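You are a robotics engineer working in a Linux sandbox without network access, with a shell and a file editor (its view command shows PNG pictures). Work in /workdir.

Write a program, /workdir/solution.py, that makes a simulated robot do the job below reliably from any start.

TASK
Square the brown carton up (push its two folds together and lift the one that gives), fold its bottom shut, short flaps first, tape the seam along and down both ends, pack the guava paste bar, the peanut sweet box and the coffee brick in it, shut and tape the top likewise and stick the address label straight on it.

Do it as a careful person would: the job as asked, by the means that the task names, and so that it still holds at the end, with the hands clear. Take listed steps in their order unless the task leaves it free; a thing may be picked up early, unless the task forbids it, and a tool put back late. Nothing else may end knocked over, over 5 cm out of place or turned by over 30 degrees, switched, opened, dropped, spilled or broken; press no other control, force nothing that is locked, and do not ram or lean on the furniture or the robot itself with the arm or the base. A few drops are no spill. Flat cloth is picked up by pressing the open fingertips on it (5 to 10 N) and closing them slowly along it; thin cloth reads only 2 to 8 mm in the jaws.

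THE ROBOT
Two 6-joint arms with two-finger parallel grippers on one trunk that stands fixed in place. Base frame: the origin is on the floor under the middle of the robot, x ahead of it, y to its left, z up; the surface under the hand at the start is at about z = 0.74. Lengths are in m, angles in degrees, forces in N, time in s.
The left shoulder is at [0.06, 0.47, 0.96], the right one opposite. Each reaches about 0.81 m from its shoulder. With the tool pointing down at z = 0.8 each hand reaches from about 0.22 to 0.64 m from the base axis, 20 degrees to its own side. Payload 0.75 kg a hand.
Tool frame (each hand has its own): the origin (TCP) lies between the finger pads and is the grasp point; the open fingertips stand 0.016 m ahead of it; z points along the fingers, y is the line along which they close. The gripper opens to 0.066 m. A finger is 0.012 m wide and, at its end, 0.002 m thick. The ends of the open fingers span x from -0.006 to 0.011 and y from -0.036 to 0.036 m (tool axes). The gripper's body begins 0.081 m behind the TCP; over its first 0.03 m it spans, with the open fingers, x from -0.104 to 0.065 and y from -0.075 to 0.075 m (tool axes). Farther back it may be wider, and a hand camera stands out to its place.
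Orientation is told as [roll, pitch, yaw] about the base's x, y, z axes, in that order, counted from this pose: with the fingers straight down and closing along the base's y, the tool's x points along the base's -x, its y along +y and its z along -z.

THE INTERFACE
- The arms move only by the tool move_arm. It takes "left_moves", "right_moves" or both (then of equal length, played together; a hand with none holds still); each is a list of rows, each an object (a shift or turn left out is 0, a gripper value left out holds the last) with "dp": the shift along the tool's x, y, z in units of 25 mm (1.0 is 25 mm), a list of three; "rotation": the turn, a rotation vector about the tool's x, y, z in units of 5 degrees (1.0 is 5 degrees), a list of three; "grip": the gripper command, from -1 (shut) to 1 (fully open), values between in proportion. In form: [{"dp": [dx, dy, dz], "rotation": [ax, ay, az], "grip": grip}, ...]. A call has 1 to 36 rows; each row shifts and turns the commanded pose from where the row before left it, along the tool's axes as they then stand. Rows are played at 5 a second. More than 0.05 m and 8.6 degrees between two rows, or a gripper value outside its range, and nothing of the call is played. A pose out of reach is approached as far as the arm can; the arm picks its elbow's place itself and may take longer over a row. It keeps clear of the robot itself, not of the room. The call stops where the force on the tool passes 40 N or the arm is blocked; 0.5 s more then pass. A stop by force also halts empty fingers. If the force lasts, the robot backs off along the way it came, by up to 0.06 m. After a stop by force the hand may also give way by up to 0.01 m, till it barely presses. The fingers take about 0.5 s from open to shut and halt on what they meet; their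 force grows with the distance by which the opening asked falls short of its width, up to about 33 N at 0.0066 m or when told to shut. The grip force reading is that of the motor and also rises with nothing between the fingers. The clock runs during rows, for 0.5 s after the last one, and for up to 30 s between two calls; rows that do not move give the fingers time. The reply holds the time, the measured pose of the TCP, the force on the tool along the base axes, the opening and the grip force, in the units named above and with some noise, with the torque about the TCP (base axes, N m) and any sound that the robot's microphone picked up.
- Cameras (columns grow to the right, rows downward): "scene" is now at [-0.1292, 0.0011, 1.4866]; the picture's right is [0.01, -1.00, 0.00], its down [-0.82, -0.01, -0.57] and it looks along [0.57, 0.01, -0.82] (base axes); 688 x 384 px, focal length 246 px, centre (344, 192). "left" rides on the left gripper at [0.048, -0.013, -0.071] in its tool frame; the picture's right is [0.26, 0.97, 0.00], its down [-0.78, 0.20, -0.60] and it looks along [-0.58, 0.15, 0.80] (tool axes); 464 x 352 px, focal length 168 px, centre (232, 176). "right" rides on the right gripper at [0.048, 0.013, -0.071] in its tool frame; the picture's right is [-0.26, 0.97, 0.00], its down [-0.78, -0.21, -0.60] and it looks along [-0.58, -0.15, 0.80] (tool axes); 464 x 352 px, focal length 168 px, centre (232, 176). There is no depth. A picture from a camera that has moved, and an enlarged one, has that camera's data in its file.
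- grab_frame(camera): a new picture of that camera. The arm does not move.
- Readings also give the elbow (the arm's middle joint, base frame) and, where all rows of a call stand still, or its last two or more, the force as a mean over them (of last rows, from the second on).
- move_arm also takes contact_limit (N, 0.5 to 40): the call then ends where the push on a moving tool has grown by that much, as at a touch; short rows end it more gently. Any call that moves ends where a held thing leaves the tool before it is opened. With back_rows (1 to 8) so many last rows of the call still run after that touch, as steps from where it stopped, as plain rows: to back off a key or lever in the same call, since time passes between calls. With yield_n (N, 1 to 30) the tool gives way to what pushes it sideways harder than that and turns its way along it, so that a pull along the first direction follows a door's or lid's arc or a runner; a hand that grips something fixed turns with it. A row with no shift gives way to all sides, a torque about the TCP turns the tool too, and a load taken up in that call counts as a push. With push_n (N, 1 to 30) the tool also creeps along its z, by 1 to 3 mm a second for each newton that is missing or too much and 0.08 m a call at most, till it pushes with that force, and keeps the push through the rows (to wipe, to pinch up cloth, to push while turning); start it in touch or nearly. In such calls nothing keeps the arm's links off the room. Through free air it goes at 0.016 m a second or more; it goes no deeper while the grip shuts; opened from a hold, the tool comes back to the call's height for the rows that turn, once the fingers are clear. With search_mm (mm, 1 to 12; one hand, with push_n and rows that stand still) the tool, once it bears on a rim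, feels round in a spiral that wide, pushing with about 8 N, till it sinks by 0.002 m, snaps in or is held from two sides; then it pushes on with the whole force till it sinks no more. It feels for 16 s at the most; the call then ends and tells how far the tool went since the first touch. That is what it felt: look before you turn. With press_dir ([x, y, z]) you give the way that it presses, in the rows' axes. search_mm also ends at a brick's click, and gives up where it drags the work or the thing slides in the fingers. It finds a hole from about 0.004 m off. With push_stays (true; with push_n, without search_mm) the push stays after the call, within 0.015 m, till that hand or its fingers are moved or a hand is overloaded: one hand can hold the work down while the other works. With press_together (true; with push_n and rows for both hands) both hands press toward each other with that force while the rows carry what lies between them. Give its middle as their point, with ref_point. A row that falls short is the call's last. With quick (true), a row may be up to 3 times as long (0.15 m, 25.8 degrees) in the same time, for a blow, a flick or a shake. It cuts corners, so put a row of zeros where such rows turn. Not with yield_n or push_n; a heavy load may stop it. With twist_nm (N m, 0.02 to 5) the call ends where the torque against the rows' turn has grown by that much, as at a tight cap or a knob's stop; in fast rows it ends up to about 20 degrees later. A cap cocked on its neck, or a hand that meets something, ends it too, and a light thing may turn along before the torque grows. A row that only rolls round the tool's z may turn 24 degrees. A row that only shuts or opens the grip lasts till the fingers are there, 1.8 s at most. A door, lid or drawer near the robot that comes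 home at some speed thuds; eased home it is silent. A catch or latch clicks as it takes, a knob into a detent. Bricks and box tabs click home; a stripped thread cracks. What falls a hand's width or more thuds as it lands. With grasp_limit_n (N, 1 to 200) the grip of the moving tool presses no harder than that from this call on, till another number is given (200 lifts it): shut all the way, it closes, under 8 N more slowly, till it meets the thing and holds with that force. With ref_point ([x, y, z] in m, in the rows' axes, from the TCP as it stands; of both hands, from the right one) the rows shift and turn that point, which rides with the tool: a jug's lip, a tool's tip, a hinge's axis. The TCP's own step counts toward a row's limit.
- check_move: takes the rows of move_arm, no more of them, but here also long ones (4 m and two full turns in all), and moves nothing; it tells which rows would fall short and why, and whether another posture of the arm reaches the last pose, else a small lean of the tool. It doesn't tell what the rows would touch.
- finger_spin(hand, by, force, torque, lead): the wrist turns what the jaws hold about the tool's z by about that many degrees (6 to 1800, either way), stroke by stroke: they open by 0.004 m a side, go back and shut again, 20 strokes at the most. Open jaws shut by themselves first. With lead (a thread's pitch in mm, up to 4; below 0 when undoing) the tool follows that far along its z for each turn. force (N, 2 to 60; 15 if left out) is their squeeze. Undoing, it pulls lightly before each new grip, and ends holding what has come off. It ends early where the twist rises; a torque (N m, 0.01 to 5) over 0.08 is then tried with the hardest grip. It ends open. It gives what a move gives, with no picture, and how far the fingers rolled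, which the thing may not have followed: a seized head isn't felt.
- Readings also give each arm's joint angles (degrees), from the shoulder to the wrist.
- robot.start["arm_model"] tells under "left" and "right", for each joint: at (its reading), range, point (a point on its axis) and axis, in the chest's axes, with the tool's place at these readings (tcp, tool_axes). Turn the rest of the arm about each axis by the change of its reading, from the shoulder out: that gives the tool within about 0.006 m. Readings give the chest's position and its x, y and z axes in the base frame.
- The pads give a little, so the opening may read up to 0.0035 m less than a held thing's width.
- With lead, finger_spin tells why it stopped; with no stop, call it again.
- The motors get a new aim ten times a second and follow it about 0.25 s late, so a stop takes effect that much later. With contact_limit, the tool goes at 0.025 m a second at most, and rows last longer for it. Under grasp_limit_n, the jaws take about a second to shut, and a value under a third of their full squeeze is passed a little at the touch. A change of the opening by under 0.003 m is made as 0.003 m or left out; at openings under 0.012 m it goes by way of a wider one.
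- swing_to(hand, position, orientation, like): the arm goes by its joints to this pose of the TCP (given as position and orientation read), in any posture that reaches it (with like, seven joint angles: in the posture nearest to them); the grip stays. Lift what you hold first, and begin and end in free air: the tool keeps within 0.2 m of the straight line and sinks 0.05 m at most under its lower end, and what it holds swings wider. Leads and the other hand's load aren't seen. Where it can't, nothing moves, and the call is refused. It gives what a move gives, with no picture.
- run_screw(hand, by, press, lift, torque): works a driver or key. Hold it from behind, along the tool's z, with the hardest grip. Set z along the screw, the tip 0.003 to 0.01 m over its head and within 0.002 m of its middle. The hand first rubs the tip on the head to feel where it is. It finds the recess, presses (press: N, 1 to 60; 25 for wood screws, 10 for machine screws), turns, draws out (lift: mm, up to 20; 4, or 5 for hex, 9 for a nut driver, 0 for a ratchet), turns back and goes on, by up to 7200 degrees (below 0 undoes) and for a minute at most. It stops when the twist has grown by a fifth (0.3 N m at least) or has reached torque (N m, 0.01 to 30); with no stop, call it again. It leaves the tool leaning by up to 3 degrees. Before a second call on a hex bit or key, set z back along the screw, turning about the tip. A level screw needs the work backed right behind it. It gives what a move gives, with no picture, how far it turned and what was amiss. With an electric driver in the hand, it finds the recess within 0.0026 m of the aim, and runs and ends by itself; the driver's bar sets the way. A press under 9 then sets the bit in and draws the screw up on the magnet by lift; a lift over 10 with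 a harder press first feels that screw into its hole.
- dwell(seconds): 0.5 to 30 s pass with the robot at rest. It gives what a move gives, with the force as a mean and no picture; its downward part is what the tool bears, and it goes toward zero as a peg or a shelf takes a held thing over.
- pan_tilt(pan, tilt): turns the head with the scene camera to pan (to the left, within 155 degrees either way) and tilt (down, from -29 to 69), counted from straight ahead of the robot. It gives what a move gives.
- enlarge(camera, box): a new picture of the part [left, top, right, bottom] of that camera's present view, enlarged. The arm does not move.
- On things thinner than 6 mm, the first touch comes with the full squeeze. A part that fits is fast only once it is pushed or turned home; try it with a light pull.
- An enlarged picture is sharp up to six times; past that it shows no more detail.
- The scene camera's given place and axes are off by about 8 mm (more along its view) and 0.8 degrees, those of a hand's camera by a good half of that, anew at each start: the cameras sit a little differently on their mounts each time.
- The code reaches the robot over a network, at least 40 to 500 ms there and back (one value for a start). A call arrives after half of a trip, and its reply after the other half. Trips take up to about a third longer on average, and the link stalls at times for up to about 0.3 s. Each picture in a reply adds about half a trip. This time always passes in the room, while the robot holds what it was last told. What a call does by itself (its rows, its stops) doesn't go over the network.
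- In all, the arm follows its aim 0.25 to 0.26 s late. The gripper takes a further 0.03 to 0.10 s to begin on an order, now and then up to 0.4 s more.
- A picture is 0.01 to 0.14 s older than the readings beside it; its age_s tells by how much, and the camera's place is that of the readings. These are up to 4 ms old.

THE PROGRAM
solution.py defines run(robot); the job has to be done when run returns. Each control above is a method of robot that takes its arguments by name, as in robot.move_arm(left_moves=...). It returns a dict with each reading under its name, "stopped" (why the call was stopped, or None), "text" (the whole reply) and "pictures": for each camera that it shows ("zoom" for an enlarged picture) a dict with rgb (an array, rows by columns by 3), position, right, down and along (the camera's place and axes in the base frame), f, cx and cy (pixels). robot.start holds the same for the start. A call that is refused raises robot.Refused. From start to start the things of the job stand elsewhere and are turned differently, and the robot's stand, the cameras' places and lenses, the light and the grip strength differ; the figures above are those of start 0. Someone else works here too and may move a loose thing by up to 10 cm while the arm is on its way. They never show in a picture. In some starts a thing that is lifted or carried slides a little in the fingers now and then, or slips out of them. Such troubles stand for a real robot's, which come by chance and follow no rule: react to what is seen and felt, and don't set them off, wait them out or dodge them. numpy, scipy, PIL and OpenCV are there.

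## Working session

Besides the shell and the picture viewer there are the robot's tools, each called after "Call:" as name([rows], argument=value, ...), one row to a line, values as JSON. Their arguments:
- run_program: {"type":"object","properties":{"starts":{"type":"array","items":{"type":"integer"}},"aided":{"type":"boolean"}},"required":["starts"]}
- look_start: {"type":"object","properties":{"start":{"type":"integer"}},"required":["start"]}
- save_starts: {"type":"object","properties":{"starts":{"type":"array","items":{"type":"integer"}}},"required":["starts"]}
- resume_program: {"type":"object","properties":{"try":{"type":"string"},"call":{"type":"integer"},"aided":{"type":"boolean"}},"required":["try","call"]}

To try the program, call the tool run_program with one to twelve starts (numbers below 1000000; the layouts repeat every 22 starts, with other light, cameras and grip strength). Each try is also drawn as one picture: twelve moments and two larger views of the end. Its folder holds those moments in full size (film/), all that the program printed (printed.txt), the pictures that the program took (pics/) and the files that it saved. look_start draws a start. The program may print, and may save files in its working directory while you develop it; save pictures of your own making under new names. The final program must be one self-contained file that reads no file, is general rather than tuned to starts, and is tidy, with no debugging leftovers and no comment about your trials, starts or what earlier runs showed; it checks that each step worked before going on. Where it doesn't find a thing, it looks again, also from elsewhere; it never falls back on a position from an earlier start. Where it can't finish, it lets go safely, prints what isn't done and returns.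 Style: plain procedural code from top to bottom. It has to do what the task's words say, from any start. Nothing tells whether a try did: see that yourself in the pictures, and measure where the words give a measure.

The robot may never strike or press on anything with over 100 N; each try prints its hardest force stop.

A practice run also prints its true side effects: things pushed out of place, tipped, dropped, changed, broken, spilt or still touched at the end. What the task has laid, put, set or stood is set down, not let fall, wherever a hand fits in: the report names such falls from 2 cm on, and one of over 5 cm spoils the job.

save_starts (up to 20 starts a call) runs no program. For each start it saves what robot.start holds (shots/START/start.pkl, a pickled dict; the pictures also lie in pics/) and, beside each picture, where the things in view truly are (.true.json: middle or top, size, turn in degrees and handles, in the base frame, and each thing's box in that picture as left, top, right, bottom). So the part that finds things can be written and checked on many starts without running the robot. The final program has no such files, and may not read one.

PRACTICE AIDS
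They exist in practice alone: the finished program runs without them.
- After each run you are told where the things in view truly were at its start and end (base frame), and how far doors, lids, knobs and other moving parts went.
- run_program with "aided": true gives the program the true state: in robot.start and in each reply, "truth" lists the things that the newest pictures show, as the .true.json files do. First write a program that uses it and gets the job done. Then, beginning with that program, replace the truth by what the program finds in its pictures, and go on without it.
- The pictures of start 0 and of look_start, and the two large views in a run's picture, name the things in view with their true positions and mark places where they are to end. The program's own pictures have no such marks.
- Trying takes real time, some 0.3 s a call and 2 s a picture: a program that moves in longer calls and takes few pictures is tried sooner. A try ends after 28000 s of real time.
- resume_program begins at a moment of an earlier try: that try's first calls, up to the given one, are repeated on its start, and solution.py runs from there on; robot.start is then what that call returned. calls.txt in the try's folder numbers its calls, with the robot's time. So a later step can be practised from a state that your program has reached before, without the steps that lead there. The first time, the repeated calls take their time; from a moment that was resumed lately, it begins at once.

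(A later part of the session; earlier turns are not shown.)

Call:
run_program(starts=[2001,2002,2003,2004,2005,2006,2007,2008,2009,2010,2011,2012])

```text
start 2001: the program ran to its end; ended at 1037 s after 640 calls; force stops 0; side effects: none; picture: runs/146_start2001/film.png
truly, at the start (base frame, m): guava paste bar middle [0.394, 0.377, 0.759], turned -115.0 degrees; brown carton inside top [0.455, 0.06, 0.828], turned -90.0 degrees; peanut sweet box middle [0.613, 0.382, 0.759], turned 148.0 degrees; coffee brick middle [0.683, 0.232, 0.761], turned -99.0 degrees; address label middle [0.575, -0.48, 0.815], turned -90.0 degrees; brown carton back bottom flap middle [0.406, -0.11, 0.752], turned to 0.0 degrees (shut 90.0, open 0.0); brown carton left bottom flap middle [0.41, 0.095, 0.749], turned to 0.0 degrees (shut 90.0, open 0.0); brown carton front bottom flap middle [0.406, 0.06, 0.742], turned to 0.0 degrees (shut 90.0, open 0.0); brown carton back wall middle [0.5, -0.11, 0.752], turned to 178.0 degrees (shut 90.0, open 0.0); brown carton left wall middle [0.5, 0.095, 0.749], turned to 2.0 degrees (shut 90.0, open 0.0); brown carton left top flap middle [0.59, 0.095, 0.749], turned to 0.0 degrees (shut 90.0, open 0.0); brown carton back top flap middle [0.594, -0.11, 0.752], turned to 0.0 degrees (shut 90.0, open 0.0); brown carton front top flap middle [0.594, 0.06, 0.742], turned to 0.0 degrees (shut 90.0, open 0.0); red tape gun middle [0.499, -0.326, 0.769], turned 2.0 degrees
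truly, at the end (base frame, m): brown carton middle [0.467, 0.044, 0.792], turned -23.0 degrees; guava paste bar middle [0.523, -0.059, 0.766], turned 67.0 degrees; brown carton inside top [0.433, -0.036, 0.748], turned -23.0 degrees; peanut sweet box middle [0.362, 0.008, 0.766], turned -111.0 degrees; coffee brick middle [0.44, -0.022, 0.764], turned 68.0 degrees; address label middle [0.419, -0.075, 0.845], turned -111.0 degrees; label feeder middle [0.601, -0.48, 0.777], turned -90.0 degrees; red tape gun middle [0.504, -0.332, 0.769], turned 0.0 degrees
truly, parts that move: brown carton back bottom flap turns from 90 (shut) to 0 (open) degrees: 0 at the start, 0 to 90.4 on the way, 90 at the end; brown carton left bottom flap turns from 90 (shut) to 0 (open) degrees: 0 at the start, 0 to 144 on the way, 89.7 at the end; brown carton front bottom flap turns from 90 (shut) to 0 (open) degrees: 0 at the start, -0.5 to 90.3 on the way, 90 at the end; brown carton back wall turns from 90 (shut) to 0 (open) degrees: 178 at the start, 45 to 178 on the way, 90.3 at the end; brown carton left wall turns from 90 (shut) to 0 (open) degrees: 2 at the start, 2 to 135 on the way, 89.7 at the end; brown carton left top flap turns from 90 (shut) to 0 (open) degrees: 0 at the start, 0 to 128 on the way, 89.9 at the end; brown carton back top flap turns from 90 (shut) to 0 (open) degrees: 0 at the start, -2 to 90.3 on the way, 90.2 at the end; brown carton front top flap turns from 90 (shut) to 0 (open) degrees: 0 at the start, -1.5 to 90.3 on the way, 90.2 at the end
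The carton is packed, taped and labelled.

start 2002: the program ran to its end; ended at 1100 s after 616 calls; force stops 0; side effects: none; picture: runs/146_start2002/film.png
truly, at the start (base frame, m): brown carton middle [0.45, 0.11, 0.742], turned -90.0 degrees; guava paste bar middle [0.307, 0.355, 0.759], turned 1.0 degrees; brown carton inside top [0.405, 0.11, 0.828], turned -90.0 degrees; peanut sweet box middle [0.461, 0.325, 0.759], turned -27.0 degrees; coffee brick middle [0.645, 0.319, 0.761], turned 19.0 degrees; address label middle [0.525, -0.43, 0.815], turned -90.0 degrees; brown carton back bottom flap middle [0.356, -0.06, 0.752], turned to 0.0 degrees (shut 90.0, open 0.0); brown carton left wall middle [0.45, 0.145, 0.749], turned to 2.0 degrees (shut 90.0, open 0.0); brown carton left top flap middle [0.54, 0.145, 0.749], turned to 0.0 degrees (shut 90.0, open 0.0); brown carton left bottom flap middle [0.36, 0.145, 0.749], turned to 0.0 degrees (shut 90.0, open 0.0); brown carton front bottom flap middle [0.356, 0.11, 0.742], turned to 0.0 degrees (shut 90.0, open 0.0); brown carton back wall middle [0.45, -0.06, 0.752], turned to 178.0 degrees (shut 90.0, open 0.0); brown carton front top flap middle [0.544, 0.11, 0.742], turned to 0.0 degrees (shut 90.0, open 0.0); brown carton back top flap middle [0.544, -0.06, 0.752], turned to 0.0 degrees (shut 90.0, open 0.0); red tape gun middle [0.449, -0.276, 0.769], turned 2.0 degrees
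truly, at the end (base frame, m): brown carton middle [0.465, 0.042, 0.792], turned -23.0 degrees; guava paste bar middle [0.512, -0.062, 0.766], turned -111.0 degrees; brown carton inside top [0.431, -0.038, 0.748], turned -23.0 degrees; peanut sweet box middle [0.357, 0.006, 0.766], turned 71.0 degrees; coffee brick middle [0.434, -0.026, 0.764], turned 67.0 degrees; address label middle [0.419, -0.07, 0.845], turned -111.0 degrees; label feeder middle [0.551, -0.43, 0.777], turned -90.0 degrees; red tape gun middle [0.452, -0.278, 0.769], turned 1.0 degrees
truly, parts that move: brown carton back bottom flap turns from 90 (shut) to 0 (open) degrees: 0 at the start, 0 to 90.3 on the way, 90 at the end; brown carton left wall turns from 90 (shut) to 0 (open) degrees: 2 at the start, 2 to 135 on the way, 89.9 at the end; brown carton left top flap turns from 90 (shut) to 0 (open) degrees: 0 at the start, 0 to 128 on the way, 89.9 at the end; brown carton left bottom flap turns from 90 (shut) to 0 (open) degrees: 0 at the start, 0 to 144 on the way, 89.7 at the end; brown carton front bottom flap turns from 90 (shut) to 0 (open) degrees: 0 at the start, -1.3 to 90.3 on the way, 90 at the end; brown carton back wall turns from 90 (shut) to 0 (open) degrees: 178 at the start, 45 to 178 on the way, 90.1 at the end; brown carton front top flap turns from 90 (shut) to 0 (open) degrees: 0 at the start, -1 to 90.3 on the way, 90.2 at the end; brown carton back top flap turns from 90 (shut) to 0 (open) degrees: 0 at the start, -1.1 to 90.3 on the way, 90.1 at the end
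The carton is packed, taped and labelled.

start 2003: the program ran to its end; ended at 1060 s after 659 calls; force stops 0; side effects: none; picture: runs/146_start2003/film.png
truly, at the start (base frame, m): guava paste bar middle [0.355, 0.343, 0.759], turned 89.0 degrees; brown carton inside top [0.455, 0.06, 0.828], turned -90.0 degrees; peanut sweet box middle [0.623, 0.376, 0.759], turned -100.0 degrees; coffee brick middle [0.682, 0.245, 0.761], turned 6.0 degrees; address label middle [0.575, -0.48, 0.815], turned -90.0 degrees; brown carton back bottom flap middle [0.406, -0.11, 0.752], turned to 0.0 degrees (shut 90.0, open 0.0); brown carton left bottom flap middle [0.41, 0.095, 0.749], turned to 0.0 degrees (shut 90.0, open 0.0); brown carton back wall middle [0.5, -0.11, 0.752], turned to 178.0 degrees (shut 90.0, open 0.0); brown carton front bottom flap middle [0.406, 0.06, 0.742], turned to 0.0 degrees (shut 90.0, open 0.0); brown carton left wall middle [0.5, 0.095, 0.749], turned to 2.0 degrees (shut 90.0, open 0.0); brown carton back top flap middle [0.594, -0.11, 0.752], turned to 0.0 degrees (shut 90.0, open 0.0); red tape gun middle [0.499, -0.326, 0.769], turned 2.0 degrees; brown carton left top flap middle [0.59, 0.095, 0.749], turned to 0.0 degrees (shut 90.0, open 0.0); brown carton front top flap middle [0.594, 0.06, 0.742], turned to 0.0 degrees (shut 90.0, open 0.0)
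truly, at the end (base frame, m): brown carton middle [0.47, 0.037, 0.792], turned -23.0 degrees; guava paste bar middle [0.517, -0.066, 0.766], turned 70.0 degrees; brown carton inside top [0.436, -0.043, 0.748], turned -23.0 degrees; peanut sweet box middle [0.359, -0.002, 0.766], turned -108.0 degrees; coffee brick middle [0.44, -0.027, 0.764], turned 68.0 degrees; address label middle [0.426, -0.081, 0.845], turned -114.0 degrees; label feeder middle [0.601, -0.48, 0.777], turned -90.0 degrees; red tape gun middle [0.5, -0.326, 0.769], turned 1.0 degrees
truly, parts that move: brown carton back bottom flap turns from 90 (shut) to 0 (open) degrees: 0 at the start, 0 to 90.4 on the way, 90 at the end; brown carton left bottom flap turns from 90 (shut) to 0 (open) degrees: 0 at the start, 0 to 143.3 on the way, 89.7 at the end; brown carton back wall turns from 90 (shut) to 0 (open) degrees: 178 at the start, 45 to 178 on the way, 90.2 at the end; brown carton front bottom flap turns from 90 (shut) to 0 (open) degrees: 0 at the start, 0 to 90.3 on the way, 90 at the end; brown carton left wall turns from 90 (shut) to 0 (open) degrees: 2 at the start, 2 to 135 on the way, 89.8 at the end; brown carton back top flap turns from 90 (shut) to 0 (open) degrees: 0 at the start, -1.3 to 90.3 on the way, 90.2 at the end; brown carton left top flap turns from 90 (shut) to 0 (open) degrees: 0 at the start, 0 to 128 on the way, 89.9 at the end; brown carton front top flap turns from 90 (shut) to 0 (open) degrees: 0 at the start, -0.9 to 90.3 on the way, 90.2 at the end
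The carton is packed, taped and labelled.

start 2004: the program ran to its end; ended at 1278 s after 658 calls; force stops 1, the hardest at 40 N; side effects: none; picture: runs/146_start2004/film.png
truly, at the start (base frame, m): brown carton middle [0.357, 0.129, 0.742], turned -83.0 degrees; guava paste bar middle [0.324, 0.401, 0.759], turned 149.0 degrees; brown carton inside top [0.313, 0.124, 0.828], turned -83.0 degrees; peanut sweet box middle [0.45, 0.343, 0.759], turned -88.0 degrees; coffee brick middle [0.685, 0.3, 0.761], turned 19.0 degrees; address label middle [0.424, -0.438, 0.815], turned -117.0 degrees; brown carton back wall middle [0.378, -0.039, 0.752], turned to 178.0 degrees (shut 90.0, open 0.0); brown carton back bottom flap middle [0.285, -0.05, 0.752], turned to 0.0 degrees (shut 90.0, open 0.0); brown carton back top flap middle [0.471, -0.028, 0.752], turned to 0.0 degrees (shut 90.0, open 0.0); brown carton front bottom flap middle [0.264, 0.118, 0.742], turned to 0.0 degrees (shut 90.0, open 0.0); brown carton left top flap middle [0.442, 0.175, 0.749], turned to 0.0 degrees (shut 90.0, open 0.0); brown carton left wall middle [0.353, 0.164, 0.749], turned to 2.0 degrees (shut 90.0, open 0.0); red tape gun middle [0.434, -0.256, 0.769], turned -5.0 degrees; brown carton left bottom flap middle [0.264, 0.153, 0.749], turned to 0.0 degrees (shut 90.0, open 0.0); brown carton front top flap middle [0.451, 0.141, 0.742], turned to 0.0 degrees (shut 90.0, open 0.0); leaflet middle [0.74, -0.115, 0.873], turned -94.0 degrees
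truly, at the end (base frame, m): brown carton middle [0.474, 0.038, 0.792], turned -23.0 degrees; guava paste bar middle [0.524, -0.057, 0.766], turned -112.0 degrees; brown carton inside top [0.439, -0.041, 0.748], turned -23.0 degrees; peanut sweet box middle [0.363, -0.002, 0.766], turned -117.0 degrees; coffee brick middle [0.446, -0.031, 0.764], turned 67.0 degrees; address label middle [0.428, -0.074, 0.845], turned -112.0 degrees; label feeder middle [0.447, -0.449, 0.777], turned -117.0 degrees; red tape gun middle [0.433, -0.257, 0.769], turned -6.0 degrees
truly, parts that move: brown carton back wall turns from 90 (shut) to 0 (open) degrees: 178 at the start, 45 to 178 on the way, 89.8 at the end; brown carton back bottom flap turns from 90 (shut) to 0 (open) degrees: 0 at the start, 0 to 90.3 on the way, 90 at the end; brown carton back top flap turns from 90 (shut) to 0 (open) degrees: 0 at the start, -2.3 to 90.3 on the way, 90.1 at the end; brown carton front bottom flap turns from 90 (shut) to 0 (open) degrees: 0 at the start, -0.9 to 90.3 on the way, 90 at the end; brown carton left top flap turns from 90 (shut) to 0 (open) degrees: 0 at the start, -0.4 to 128 on the way, 89.9 at the end; brown carton left wall turns from 90 (shut) to 0 (open) degrees: 2 at the start, 2 to 135 on the way, 90.2 at the end; brown carton left bottom flap turns from 90 (shut) to 0 (open) degrees: 0 at the start, 0 to 143.1 on the way, 89.7 at the end; brown carton front top flap turns from 90 (shut) to 0 (open) degrees: 0 at the start, -0.4 to 90.3 on the way, 90.2 at the end
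The carton is packed, taped and labelled.

start 2005: the program ran to its end; ended at 964 s after 638 calls; force stops 0; side effects: none; picture: runs/146_start2005/film.png
truly, at the start (base frame, m): guava paste bar middle [0.385, 0.406, 0.759], turned 57.0 degrees; brown carton inside top [0.391, 0.114, 0.828], turned -96.0 degrees; peanut sweet box middle [0.532, 0.4, 0.759], turned -79.0 degrees; coffee brick middle [0.676, 0.302, 0.761], turned 1.0 degrees; address label middle [0.487, -0.466, 0.815], turned -85.0 degrees; brown carton back bottom flap middle [0.325, -0.05, 0.752], turned to 0.0 degrees (shut 90.0, open 0.0); brown carton back wall middle [0.418, -0.059, 0.752], turned to 178.0 degrees (shut 90.0, open 0.0); brown carton front bottom flap middle [0.342, 0.119, 0.742], turned to 0.0 degrees (shut 90.0, open 0.0); brown carton back top flap middle [0.512, -0.069, 0.752], turned to 0.0 degrees (shut 90.0, open 0.0); brown carton left bottom flap middle [0.35, 0.154, 0.749], turned to 0.0 degrees (shut 90.0, open 0.0); brown carton left wall middle [0.439, 0.145, 0.749], turned to 2.0 degrees (shut 90.0, open 0.0); brown carton front top flap middle [0.529, 0.1, 0.742], turned to 0.0 degrees (shut 90.0, open 0.0); brown carton left top flap middle [0.529, 0.135, 0.749], turned to 0.0 degrees (shut 90.0, open 0.0); red tape gun middle [0.556, -0.304, 0.769], turned 4.0 degrees
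truly, at the end (base frame, m): brown carton middle [0.471, 0.039, 0.792], turned -24.0 degrees; guava paste bar middle [0.526, -0.063, 0.766], turned -114.0 degrees; brown carton inside top [0.436, -0.04, 0.748], turned -24.0 degrees; peanut sweet box middle [0.364, 0.005, 0.766], turned 65.0 degrees; coffee brick middle [0.441, -0.027, 0.764], turned 66.0 degrees; address label middle [0.424, -0.077, 0.845], turned -113.0 degrees; label feeder middle [0.513, -0.464, 0.777], turned -85.0 degrees
truly, parts that move: brown carton back bottom flap turns from 90 (shut) to 0 (open) degrees: 0 at the start, 0 to 90.4 on the way, 90 at the end; brown carton back wall turns from 90 (shut) to 0 (open) degrees: 178 at the start, 45 to 178 on the way, 89.8 at the end; brown carton front bottom flap turns from 90 (shut) to 0 (open) degrees: 0 at the start, 0 to 90.3 on the way, 90 at the end; brown carton back top flap turns from 90 (shut) to 0 (open) degrees: 0 at the start, -1.1 to 90.3 on the way, 90.1 at the end; brown carton left bottom flap turns from 90 (shut) to 0 (open) degrees: 0 at the start, 0 to 143.8 on the way, 89.7 at the end; brown carton left wall turns from 90 (shut) to 0 (open) degrees: 2 at the start, 2 to 135 on the way, 90.2 at the end; brown carton front top flap turns from 90 (shut) to 0 (open) degrees: 0 at the start, -1.3 to 90.3 on the way, 90.2 at the end; brown carton left top flap turns from 90 (shut) to 0 (open) degrees: 0 at the start, 0 to 128 on the way, 89.9 at the end
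The carton is packed, taped and labelled.

start 2006: the program ran to its end; ended at 1137 s after 617 calls; force stops 0; side effects: none; picture: runs/146_start2006/film.png
truly, at the start (base frame, m): brown carton middle [0.433, 0.142, 0.742], turned -94.0 degrees; guava paste bar middle [0.325, 0.411, 0.759], turned 55.0 degrees; brown carton inside top [0.389, 0.145, 0.828], turned -94.0 degrees; peanut sweet box middle [0.444, 0.364, 0.759], turned -106.0 degrees; coffee brick middle [0.563, 0.363, 0.761], turned 105.0 degrees; address label middle [0.525, -0.43, 0.815], turned -90.0 degrees; brown carton back bottom flap middle [0.329, -0.021, 0.752], turned to 0.0 degrees (shut 90.0, open 0.0); brown carton back wall middle [0.422, -0.027, 0.752], turned to 178.0 degrees (shut 90.0, open 0.0); brown carton front bottom flap middle [0.34, 0.148, 0.742], turned to 0.0 degrees (shut 90.0, open 0.0); brown carton back top flap middle [0.516, -0.033, 0.752], turned to 0.0 degrees (shut 90.0, open 0.0); brown carton left bottom flap middle [0.346, 0.183, 0.749], turned to 0.0 degrees (shut 90.0, open 0.0); brown carton left wall middle [0.435, 0.177, 0.749], turned to 2.0 degrees (shut 90.0, open 0.0); red tape gun middle [0.449, -0.276, 0.769], turned 2.0 degrees; brown carton left top flap middle [0.525, 0.172, 0.749], turned to 0.0 degrees (shut 90.0, open 0.0); brown carton front top flap middle [0.527, 0.136, 0.742], turned to 0.0 degrees (shut 90.0, open 0.0)
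truly, at the end (base frame, m): brown carton middle [0.471, 0.037, 0.792], turned -22.0 degrees; guava paste bar middle [0.521, -0.061, 0.766], turned -108.0 degrees; brown carton inside top [0.438, -0.044, 0.748], turned -22.0 degrees; peanut sweet box middle [0.359, 0.0, 0.766], turned -112.0 degrees; coffee brick middle [0.442, -0.029, 0.764], turned -112.0 degrees; address label middle [0.426, -0.08, 0.845], turned -113.0 degrees; label feeder middle [0.551, -0.43, 0.777], turned -90.0 degrees; red tape gun middle [0.452, -0.277, 0.769], turned 2.0 degrees
truly, parts that move: brown carton back bottom flap turns from 90 (shut) to 0 (open) degrees: 0 at the start, 0 to 90.4 on the way, 90 at the end; brown carton back wall turns from 90 (shut) to 0 (open) degrees: 178 at the start, 45 to 178 on the way, 90.3 at the end; brown carton front bottom flap turns from 90 (shut) to 0 (open) degrees: 0 at the start, 0 to 90.4 on the way, 90 at the end; brown carton back top flap turns from 90 (shut) to 0 (open) degrees: 0 at the start, -1.7 to 90.3 on the way, 90.1 at the end; brown carton left bottom flap turns from 90 (shut) to 0 (open) degrees: 0 at the start, 0 to 143.2 on the way, 89.7 at the end; brown carton left wall turns from 90 (shut) to 0 (open) degrees: 2 at the start, 2 to 135 on the way, 89.7 at the end; brown carton left top flap turns from 90 (shut) to 0 (open) degrees: 0 at the start, -0.6 to 130.6 on the way, 89.9 at the end; brown carton front top flap turns from 90 (shut) to 0 (open) degrees: 0 at the start, -1.2 to 90.3 on the way, 90.2 at the end
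The carton is packed, taped and labelled.

start 2007: the program ran to its end; ended at 979 s after 634 calls; force stops 1, the hardest at 40 N; side effects: none; picture: runs/146_start2007/film.png
truly, at the start (base frame, m): brown carton middle [0.386, 0.149, 0.742], turned -90.0 degrees; guava paste bar middle [0.328, 0.419, 0.759], turned 126.0 degrees; brown carton inside top [0.342, 0.149, 0.828], turned -90.0 degrees; peanut sweet box middle [0.555, 0.333, 0.759], turned -58.0 degrees; coffee brick middle [0.679, 0.294, 0.761], turned -110.0 degrees; address label middle [0.41, -0.486, 0.815], turned -89.0 degrees; brown carton back wall middle [0.387, -0.021, 0.752], turned to 178.0 degrees (shut 90.0, open 0.0); brown carton back bottom flap middle [0.293, -0.021, 0.752], turned to 0.0 degrees (shut 90.0, open 0.0); brown carton back top flap middle [0.481, -0.02, 0.752], turned to 0.0 degrees (shut 90.0, open 0.0); brown carton front bottom flap middle [0.293, 0.148, 0.742], turned to 0.0 degrees (shut 90.0, open 0.0); brown carton left wall middle [0.386, 0.184, 0.749], turned to 2.0 degrees (shut 90.0, open 0.0); brown carton left bottom flap middle [0.296, 0.184, 0.749], turned to 0.0 degrees (shut 90.0, open 0.0); brown carton front top flap middle [0.48, 0.149, 0.742], turned to 0.0 degrees (shut 90.0, open 0.0); brown carton left top flap middle [0.476, 0.185, 0.749], turned to 0.0 degrees (shut 90.0, open 0.0); red tape gun middle [0.495, -0.309, 0.769], turned -5.0 degrees
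truly, at the end (base frame, m): brown carton middle [0.465, 0.037, 0.792], turned -24.0 degrees; guava paste bar middle [0.513, -0.062, 0.766], turned 62.0 degrees; brown carton inside top [0.431, -0.042, 0.748], turned -24.0 degrees; peanut sweet box middle [0.355, -0.001, 0.766], turned 65.0 degrees; coffee brick middle [0.437, -0.031, 0.764], turned -114.0 degrees; address label middle [0.422, -0.082, 0.845], turned -113.0 degrees; label feeder middle [0.436, -0.485, 0.777], turned -89.0 degrees; red tape gun middle [0.501, -0.308, 0.769], turned -6.0 degrees
truly, parts that move: brown carton back wall turns from 90 (shut) to 0 (open) degrees: 178 at the start, 45 to 178 on the way, 90.1 at the end; brown carton back bottom flap turns from 90 (shut) to 0 (open) degrees: 0 at the start, 0 to 90.4 on the way, 90 at the end; brown carton back top flap turns from 90 (shut) to 0 (open) degrees: 0 at the start, -1.4 to 90.3 on the way, 90.1 at the end; brown carton front bottom flap turns from 90 (shut) to 0 (open) degrees: 0 at the start, 0 to 90.3 on the way, 90 at the end; brown carton left wall turns from 90 (shut) to 0 (open) degrees: 2 at the start, 2 to 135 on the way, 89.9 at the end; brown carton left bottom flap turns from 90 (shut) to 0 (open) degrees: 0 at the start, -0.2 to 143.6 on the way, 89.7 at the end; brown carton front top flap turns from 90 (shut) to 0 (open) degrees: 0 at the start, -0.6 to 90.3 on the way, 90.2 at the end; brown carton left top flap turns from 90 (shut) to 0 (open) degrees: 0 at the start, -0.5 to 128.3 on the way, 89.9 at the end
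The carton is packed, taped and labelled.

start 2008: the program ran to its end; ended at 1049 s after 662 calls; force stops 0; side effects: none; picture: runs/146_start2008/film.png
truly, at the start (base frame, m): guava paste bar middle [0.322, 0.361, 0.759], turned 90.0 degrees; brown carton inside top [0.417, 0.102, 0.828], turned -82.0 degrees; peanut sweet box middle [0.41, 0.406, 0.759], turned 96.0 degrees; coffee brick middle [0.54, 0.374, 0.761], turned 62.0 degrees; address label middle [0.533, -0.461, 0.815], turned -83.0 degrees; brown carton back bottom flap middle [0.392, -0.073, 0.752], turned to 0.0 degrees (shut 90.0, open 0.0); brown carton front bottom flap middle [0.368, 0.095, 0.742], turned to 0.0 degrees (shut 90.0, open 0.0); brown carton left bottom flap middle [0.367, 0.13, 0.749], turned to 0.0 degrees (shut 90.0, open 0.0); brown carton back wall middle [0.485, -0.06, 0.752], turned to 178.0 degrees (shut 90.0, open 0.0); brown carton left wall middle [0.456, 0.143, 0.749], turned to 2.0 degrees (shut 90.0, open 0.0); brown carton back top flap middle [0.578, -0.047, 0.752], turned to 0.0 degrees (shut 90.0, open 0.0); brown carton left top flap middle [0.545, 0.156, 0.749], turned to 0.0 degrees (shut 90.0, open 0.0); brown carton front top flap middle [0.554, 0.122, 0.742], turned to 0.0 degrees (shut 90.0, open 0.0); red tape gun middle [0.485, -0.266, 0.769], turned -11.0 degrees
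truly, at the end (base frame, m): brown carton middle [0.464, 0.044, 0.792], turned -23.0 degrees; guava paste bar middle [0.516, -0.054, 0.766], turned 70.0 degrees; brown carton inside top [0.431, -0.036, 0.748], turned -23.0 degrees; peanut sweet box middle [0.359, 0.008, 0.766], turned 65.0 degrees; coffee brick middle [0.44, -0.025, 0.764], turned 67.0 degrees; address label middle [0.421, -0.072, 0.845], turned -112.0 degrees; label feeder middle [0.559, -0.458, 0.777], turned -83.0 degrees; red tape gun middle [0.492, -0.266, 0.769], turned -12.0 degrees
truly, parts that move: brown carton back bottom flap turns from 90 (shut) to 0 (open) degrees: 0 at the start, 0 to 90.4 on the way, 90 at the end; brown carton front bottom flap turns from 90 (shut) to 0 (open) degrees: 0 at the start, -0.5 to 90.3 on the way, 90 at the end; brown carton left bottom flap turns from 90 (shut) to 0 (open) degrees: 0 at the start, 0 to 143.5 on the way, 89.7 at the end; brown carton back wall turns from 90 (shut) to 0 (open) degrees: 178 at the start, 45 to 178 on the way, 90.2 at the end; brown carton left wall turns from 90 (shut) to 0 (open) degrees: 2 at the start, 2 to 135 on the way, 89.8 at the end; brown carton back top flap turns from 90 (shut) to 0 (open) degrees: 0 at the start, -0.8 to 90.3 on the way, 90.2 at the end; brown carton left top flap turns from 90 (shut) to 0 (open) degrees: 0 at the start, 0 to 128.1 on the way, 89.9 at the end; brown carton front top flap turns from 90 (shut) to 0 (open) degrees: 0 at the start, -1.1 to 90.3 on the way, 90.2 at the end
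The carton is packed, taped and labelled.

start 2009: the program ran to its end; ended at 1164 s after 627 calls; force stops 0; side effects: none; picture: runs/146_start2009/film.png
truly, at the start (base frame, m): brown carton middle [0.45, 0.095, 0.742], turned -83.0 degrees; guava paste bar middle [0.316, 0.414, 0.759], turned 84.0 degrees; brown carton inside top [0.406, 0.09, 0.828], turned -83.0 degrees; peanut sweet box middle [0.42, 0.452, 0.759], turned 100.0 degrees; coffee brick middle [0.518, 0.393, 0.761], turned -95.0 degrees; address label middle [0.484, -0.43, 0.815], turned -83.0 degrees; brown carton back bottom flap middle [0.377, -0.085, 0.752], turned to 0.0 degrees (shut 90.0, open 0.0); brown carton front bottom flap middle [0.357, 0.084, 0.742], turned to 0.0 degrees (shut 90.0, open 0.0); brown carton back wall middle [0.47, -0.074, 0.752], turned to 178.0 degrees (shut 90.0, open 0.0); brown carton left bottom flap middle [0.357, 0.119, 0.749], turned to 0.0 degrees (shut 90.0, open 0.0); brown carton left wall middle [0.446, 0.13, 0.749], turned to 2.0 degrees (shut 90.0, open 0.0); brown carton back top flap middle [0.563, -0.063, 0.752], turned to 0.0 degrees (shut 90.0, open 0.0); brown carton front top flap middle [0.543, 0.106, 0.742], turned to 0.0 degrees (shut 90.0, open 0.0); brown carton left top flap middle [0.536, 0.14, 0.749], turned to 0.0 degrees (shut 90.0, open 0.0); red tape gun middle [0.496, -0.256, 0.769], turned -5.0 degrees; leaflet middle [0.742, 0.103, 0.873], turned -82.0 degrees
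truly, at the end (base frame, m): brown carton middle [0.475, 0.043, 0.792], turned -23.0 degrees; guava paste bar middle [0.531, -0.06, 0.766], turned 67.0 degrees; brown carton inside top [0.441, -0.037, 0.748], turned -23.0 degrees; peanut sweet box middle [0.369, 0.009, 0.766], turned 66.0 degrees; coffee brick middle [0.447, -0.025, 0.764], turned 67.0 degrees; address label middle [0.434, -0.079, 0.845], turned -113.0 degrees; label feeder middle [0.51, -0.427, 0.777], turned -83.0 degrees; red tape gun middle [0.502, -0.255, 0.769], turned -5.0 degrees
truly, parts that move: brown carton back bottom flap turns from 90 (shut) to 0 (open) degrees: 0 at the start, 0 to 90.4 on the way, 90 at the end; brown carton front bottom flap turns from 90 (shut) to 0 (open) degrees: 0 at the start, 0 to 90.4 on the way, 90 at the end; brown carton back wall turns from 90 (shut) to 0 (open) degrees: 178 at the start, 45 to 178 on the way, 89.8 at the end; brown carton left bottom flap turns from 90 (shut) to 0 (open) degrees: 0 at the start, 0 to 143.1 on the way, 89.7 at the end; brown carton left wall turns from 90 (shut) to 0 (open) degrees: 2 at the start, 2 to 135 on the way, 90.2 at the end; brown carton back top flap turns from 90 (shut) to 0 (open) degrees: 0 at the start, -1.3 to 90.3 on the way, 90.1 at the end; brown carton front top flap turns from 90 (shut) to 0 (open) degrees: 0 at the start, -1.5 to 90.3 on the way, 90.2 at the end; brown carton left top flap turns from 90 (shut) to 0 (open) degrees: 0 at the start, 0 to 128.1 on the way, 89.9 at the end
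The carton is packed, taped and labelled.

start 2010: the program ran to its end; ended at 922 s after 594 calls; force stops 0; side effects: none; picture: runs/146_start2010/film.png
truly, at the start (base frame, m): guava paste bar middle [0.333, 0.36, 0.759], turned 71.0 degrees; brown carton inside top [0.431, 0.159, 0.828], turned -94.0 degrees; peanut sweet box middle [0.588, 0.356, 0.759], turned 13.0 degrees; coffee brick middle [0.45, 0.427, 0.761], turned -115.0 degrees; brown carton back bottom flap middle [0.369, -0.007, 0.752], turned to 0.0 degrees (shut 90.0, open 0.0); brown carton back wall middle [0.462, -0.014, 0.752], turned to 178.0 degrees (shut 90.0, open 0.0); brown carton front bottom flap middle [0.382, 0.162, 0.742], turned to 0.0 degrees (shut 90.0, open 0.0); brown carton left bottom flap middle [0.388, 0.197, 0.749], turned to 0.0 degrees (shut 90.0, open 0.0); brown carton back top flap middle [0.556, -0.021, 0.752], turned to 0.0 degrees (shut 90.0, open 0.0); brown carton left wall middle [0.478, 0.19, 0.749], turned to 2.0 degrees (shut 90.0, open 0.0); brown carton front top flap middle [0.569, 0.148, 0.742], turned to 0.0 degrees (shut 90.0, open 0.0); brown carton left top flap middle [0.567, 0.184, 0.749], turned to 0.0 degrees (shut 90.0, open 0.0); red tape gun middle [0.503, -0.261, 0.769], turned 1.0 degrees
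truly, at the end (base frame, m): brown carton middle [0.468, 0.04, 0.792], turned -24.0 degrees; guava paste bar middle [0.515, -0.059, 0.766], turned 69.0 degrees; brown carton inside top [0.433, -0.04, 0.748], turned -24.0 degrees; peanut sweet box middle [0.361, 0.003, 0.766], turned 63.0 degrees; coffee brick middle [0.441, -0.03, 0.764], turned 70.0 degrees; address label middle [0.423, -0.076, 0.845], turned -114.0 degrees; label feeder middle [0.529, -0.466, 0.777], turned -55.0 degrees; red tape gun middle [0.512, -0.264, 0.769], turned 0.0 degrees
truly, parts that move: brown carton back bottom flap turns from 90 (shut) to 0 (open) degrees: 0 at the start, 0 to 90.4 on the way, 90 at the end; brown carton back wall turns from 90 (shut) to 0 (open) degrees: 178 at the start, 45 to 178 on the way, 90.1 at the end; brown carton front bottom flap turns from 90 (shut) to 0 (open) degrees: 0 at the start, -0.7 to 90.3 on the way, 90 at the end; brown carton left bottom flap turns from 90 (shut) to 0 (open) degrees: 0 at the start, 0 to 144.1 on the way, 89.7 at the end; brown carton back top flap turns from 90 (shut) to 0 (open) degrees: 0 at the start, -1.1 to 90.3 on the way, 89.9 at the end; brown carton left wall turns from 90 (shut) to 0 (open) degrees: 2 at the start, 2 to 135 on the way, 89.9 at the end; brown carton front top flap turns from 90 (shut) to 0 (open) degrees: 0 at the start, -1.5 to 90.3 on the way, 90.2 at the end; brown carton left top flap turns from 90 (shut) to 0 (open) degrees: 0 at the start, 0 to 128 on the way, 89.9 at the end
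The carton is packed, taped and labelled.

start 2011: the program ran to its end; ended at 1126 s after 733 calls; force stops 1, the hardest at 40 N; side effects: none; picture: runs/146_start2011/film.png
truly, at the start (base frame, m): brown carton middle [0.488, 0.082, 0.742], turned -89.0 degrees; guava paste bar middle [0.417, 0.5, 0.759], turned 121.0 degrees; brown carton inside top [0.443, 0.081, 0.828], turned -89.0 degrees; peanut sweet box middle [0.413, 0.354, 0.759], turned 125.0 degrees; coffee brick middle [0.624, 0.364, 0.761], turned 2.0 degrees; address label middle [0.45, -0.482, 0.815], turned -89.0 degrees; brown carton back bottom flap middle [0.397, -0.09, 0.752], turned to 0.0 degrees (shut 90.0, open 0.0); brown carton back wall middle [0.491, -0.088, 0.752], turned to 178.0 degrees (shut 90.0, open 0.0); brown carton front bottom flap middle [0.394, 0.08, 0.742], turned to 0.0 degrees (shut 90.0, open 0.0); brown carton left bottom flap middle [0.397, 0.115, 0.749], turned to 0.0 degrees (shut 90.0, open 0.0); brown carton left wall middle [0.487, 0.117, 0.749], turned to 2.0 degrees (shut 90.0, open 0.0); brown carton back top flap middle [0.585, -0.086, 0.752], turned to 0.0 degrees (shut 90.0, open 0.0); brown carton front top flap middle [0.581, 0.084, 0.742], turned to 0.0 degrees (shut 90.0, open 0.0); red tape gun middle [0.507, -0.276, 0.769], turned 10.0 degrees; brown carton left top flap middle [0.577, 0.119, 0.749], turned to 0.0 degrees (shut 90.0, open 0.0)
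truly, at the end (base frame, m): brown carton middle [0.473, 0.041, 0.792], turned -23.0 degrees; guava paste bar middle [0.53, -0.06, 0.766], turned 67.0 degrees; brown carton inside top [0.44, -0.039, 0.748], turned -23.0 degrees; peanut sweet box middle [0.368, 0.003, 0.766], turned 66.0 degrees; coffee brick middle [0.447, -0.024, 0.764], turned 68.0 degrees; address label middle [0.432, -0.082, 0.845], turned -113.0 degrees; label feeder middle [0.476, -0.482, 0.777], turned -89.0 degrees; red tape gun middle [0.512, -0.276, 0.769], turned 9.0 degrees
truly, parts that move: brown carton back bottom flap turns from 90 (shut) to 0 (open) degrees: 0 at the start, 0 to 90.4 on the way, 90 at the end; brown carton back wall turns from 90 (shut) to 0 (open) degrees: 178 at the start, 45 to 178 on the way, 90.2 at the end; brown carton front bottom flap turns from 90 (shut) to 0 (open) degrees: 0 at the start, -1.2 to 90.3 on the way, 90 at the end; brown carton left bottom flap turns from 90 (shut) to 0 (open) degrees: 0 at the start, -0.1 to 141.6 on the way, 89.7 at the end; brown carton left wall turns from 90 (shut) to 0 (open) degrees: 2 at the start, 2 to 135 on the way, 89.8 at the end; brown carton back top flap turns from 90 (shut) to 0 (open) degrees: 0 at the start, -1.2 to 90.3 on the way, 90 at the end; brown carton front top flap turns from 90 (shut) to 0 (open) degrees: 0 at the start, -1.5 to 90.3 on the way, 90.2 at the end; brown carton left top flap turns from 90 (shut) to 0 (open) degrees: 0 at the start, -0.5 to 128.1 on the way, 89.9 at the end
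The carton is packed, taped and labelled.

start 2012: the program ran to its end; ended at 968 s after 665 calls; force stops 0; side effects: none; picture: runs/146_start2012/film.png
truly, at the start (base frame, m): brown carton middle [0.367, 0.118, 0.742], turned -64.0 degrees; guava paste bar middle [0.294, 0.388, 0.759], turned 45.0 degrees; brown carton inside top [0.327, 0.099, 0.828], turned -64.0 degrees; peanut sweet box middle [0.406, 0.364, 0.759], turned -98.0 degrees; coffee brick middle [0.606, 0.372, 0.761], turned 27.0 degrees; brown carton back bottom flap middle [0.359, -0.075, 0.752], turned to 0.0 degrees (shut 90.0, open 0.0); brown carton back wall middle [0.443, -0.034, 0.752], turned to 178.0 degrees (shut 90.0, open 0.0); brown carton front bottom flap middle [0.283, 0.077, 0.742], turned to 0.0 degrees (shut 90.0, open 0.0); brown carton left bottom flap middle [0.271, 0.11, 0.749], turned to 0.0 degrees (shut 90.0, open 0.0); brown carton left wall middle [0.351, 0.15, 0.749], turned to 2.0 degrees (shut 90.0, open 0.0); brown carton back top flap middle [0.527, 0.008, 0.752], turned to 0.0 degrees (shut 90.0, open 0.0); brown carton front top flap middle [0.451, 0.16, 0.742], turned to 0.0 degrees (shut 90.0, open 0.0); brown carton left top flap middle [0.432, 0.19, 0.749], turned to 0.0 degrees (shut 90.0, open 0.0); red tape gun middle [0.383, -0.267, 0.769], turned -6.0 degrees; leaflet middle [0.712, -0.026, 0.873], turned -91.0 degrees
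truly, at the end (base frame, m): brown carton middle [0.465, 0.044, 0.792], turned -23.0 degrees; guava paste bar middle [0.517, -0.057, 0.766], turned -111.0 degrees; brown carton inside top [0.432, -0.036, 0.748], turned -23.0 degrees; peanut sweet box middle [0.356, 0.004, 0.766], turned -108.0 degrees; coffee brick middle [0.439, -0.032, 0.764], turned 68.0 degrees; address label middle [0.421, -0.076, 0.845], turned -112.0 degrees; label feeder middle [0.627, -0.432, 0.777], turned -90.0 degrees; red tape gun middle [0.401, -0.275, 0.769], turned -9.0 degrees
truly, parts that move: brown carton back bottom flap turns from 90 (shut) to 0 (open) degrees: 0 at the start, 0 to 90.4 on the way, 90 at the end; brown carton back wall turns from 90 (shut) to 0 (open) degrees: 178 at the start, 45 to 178 on the way, 90.4 at the end; brown carton front bottom flap turns from 90 (shut) to 0 (open) degrees: 0 at the start, -0.7 to 90.4 on the way, 90 at the end; brown carton left bottom flap turns from 90 (shut) to 0 (open) degrees: 0 at the start, 0 to 143.8 on the way, 89.7 at the end; brown carton left wall turns from 90 (shut) to 0 (open) degrees: 2 at the start, 2 to 135 on the way, 89.6 at the end; brown carton back top flap turns from 90 (shut) to 0 (open) degrees: 0 at the start, -2.3 to 90.3 on the way, 90.1 at the end; brown carton front top flap turns from 90 (shut) to 0 (open) degrees: 0 at the start, 0 to 90.3 on the way, 90.2 at the end; brown carton left top flap turns from 90 (shut) to 0 (open) degrees: 0 at the start, 0 to 127.9 on the way, 89.9 at the end
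The carton is packed, taped and labelled.
```

View /workdir/runs/146_start2004/film.png

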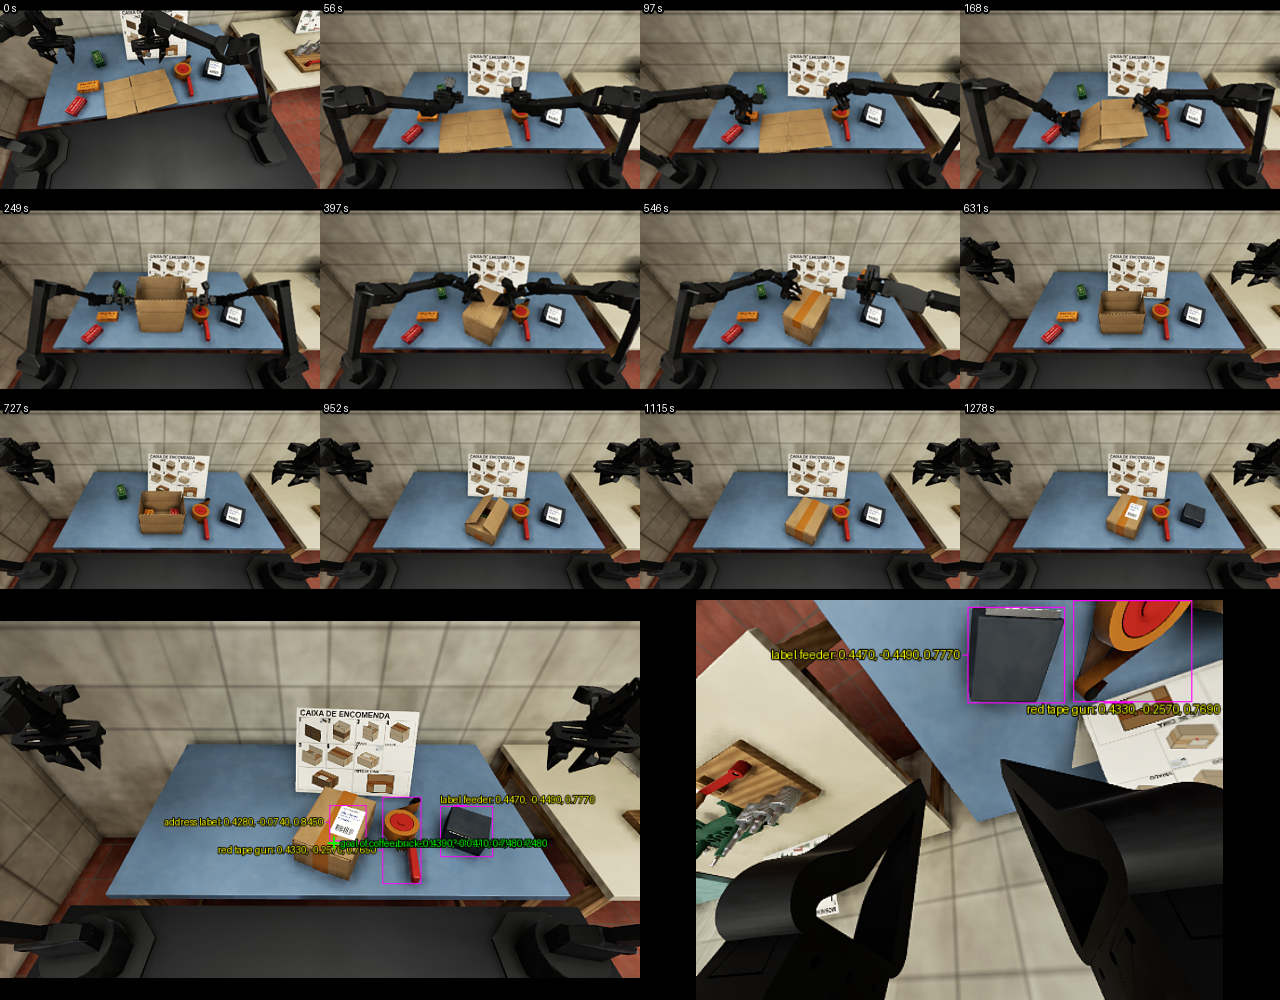

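```bash
cd /workdir/runs; ls 146_start2004 146_start2004/film; ls 146_start2004/pics | wc -l; ls 146_start2004/pics | tail -20; for s in 2004 2007 2011; do grep -n -i "stop\|block" 146_start$s/calls.txt | head; done; head -5 146_start2004/calls.txt
```

```text
146_start2004:
calls.txt
film
film.png
pics
printed.txt
solution.py

146_start2004/film:
00_0s.png
01_56s.png
02_97s.png
03_168s.png
04_249s.png
05_397s.png
06_546s.png
07_631s.png
08_727s.png
09_952s.png
10_1115s.png
11_1278s.png
314
633_zoom.json
633_zoom.png
634_zoom.json
634_zoom.png
639_zoom.json
639_zoom.png
644_zoom.json
644_zoom.png
645_zoom.json
645_zoom.png
651_zoom.json
651_zoom.png
674_zoom.json
674_zoom.png
675_zoom.json
675_zoom.png
705_zoom.json
705_zoom.png
707_zoom.json
707_zoom.png
1 1.5 s pan_tilt
2 3.4 s swing_to
3 5.9 s swing_to
4 6.6 s grab_frame
5 7.4 s grab_frame
```

```bash
cd /workdir/dev; F=""; for s in $(seq 2001 2012); do F="$F $(ls ../runs/146_start$s/pics/*zoom.png | sort -V | tail -1)"; done; echo $F; python3 mont.py /tmp/m.png 4 460 $F; cat mont.py
```

```text
../runs/146_start2001/pics/690_zoom.png ../runs/146_start2002/pics/665_zoom.png ../runs/146_start2003/pics/709_zoom.png ../runs/146_start2004/pics/707_zoom.png ../runs/146_start2005/pics/687_zoom.png ../runs/146_start2006/pics/668_zoom.png ../runs/146_start2007/pics/685_zoom.png ../runs/146_start2008/pics/714_zoom.png ../runs/146_start2009/pics/677_zoom.png ../runs/146_start2010/pics/644_zoom.png ../runs/146_start2011/pics/785_zoom.png ../runs/146_start2012/pics/711_zoom.png
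import sys
from PIL import Image, ImageDraw
def mont(files, out, cols=2, w=None):
    ims=[Image.open(f).convert('RGB') for f in files]
    if w: ims=[im.resize((w,int(im.height*w/im.width)),Image.LANCZOS) for im in ims]
    W=max(i.width for i in ims); H=max(i.height for i in ims)
    M=Image.new('RGB',(W*min(cols,len(ims)),H*((len(ims)+cols-1)//cols)))
    for k,(im,f) in enumerate(zip(ims,files)):
        ImageDraw.Draw(im).text((3,3),f.split('/')[-1],fill=(255,255,0))
        M.paste(im,((k%cols)*W,(k//cols)*H))
    M.save(out)
if __name__=='__main__':
    mont(sys.argv[4:], sys.argv[1], int(sys.argv[2]), int(sys.argv[3]) or None)
```

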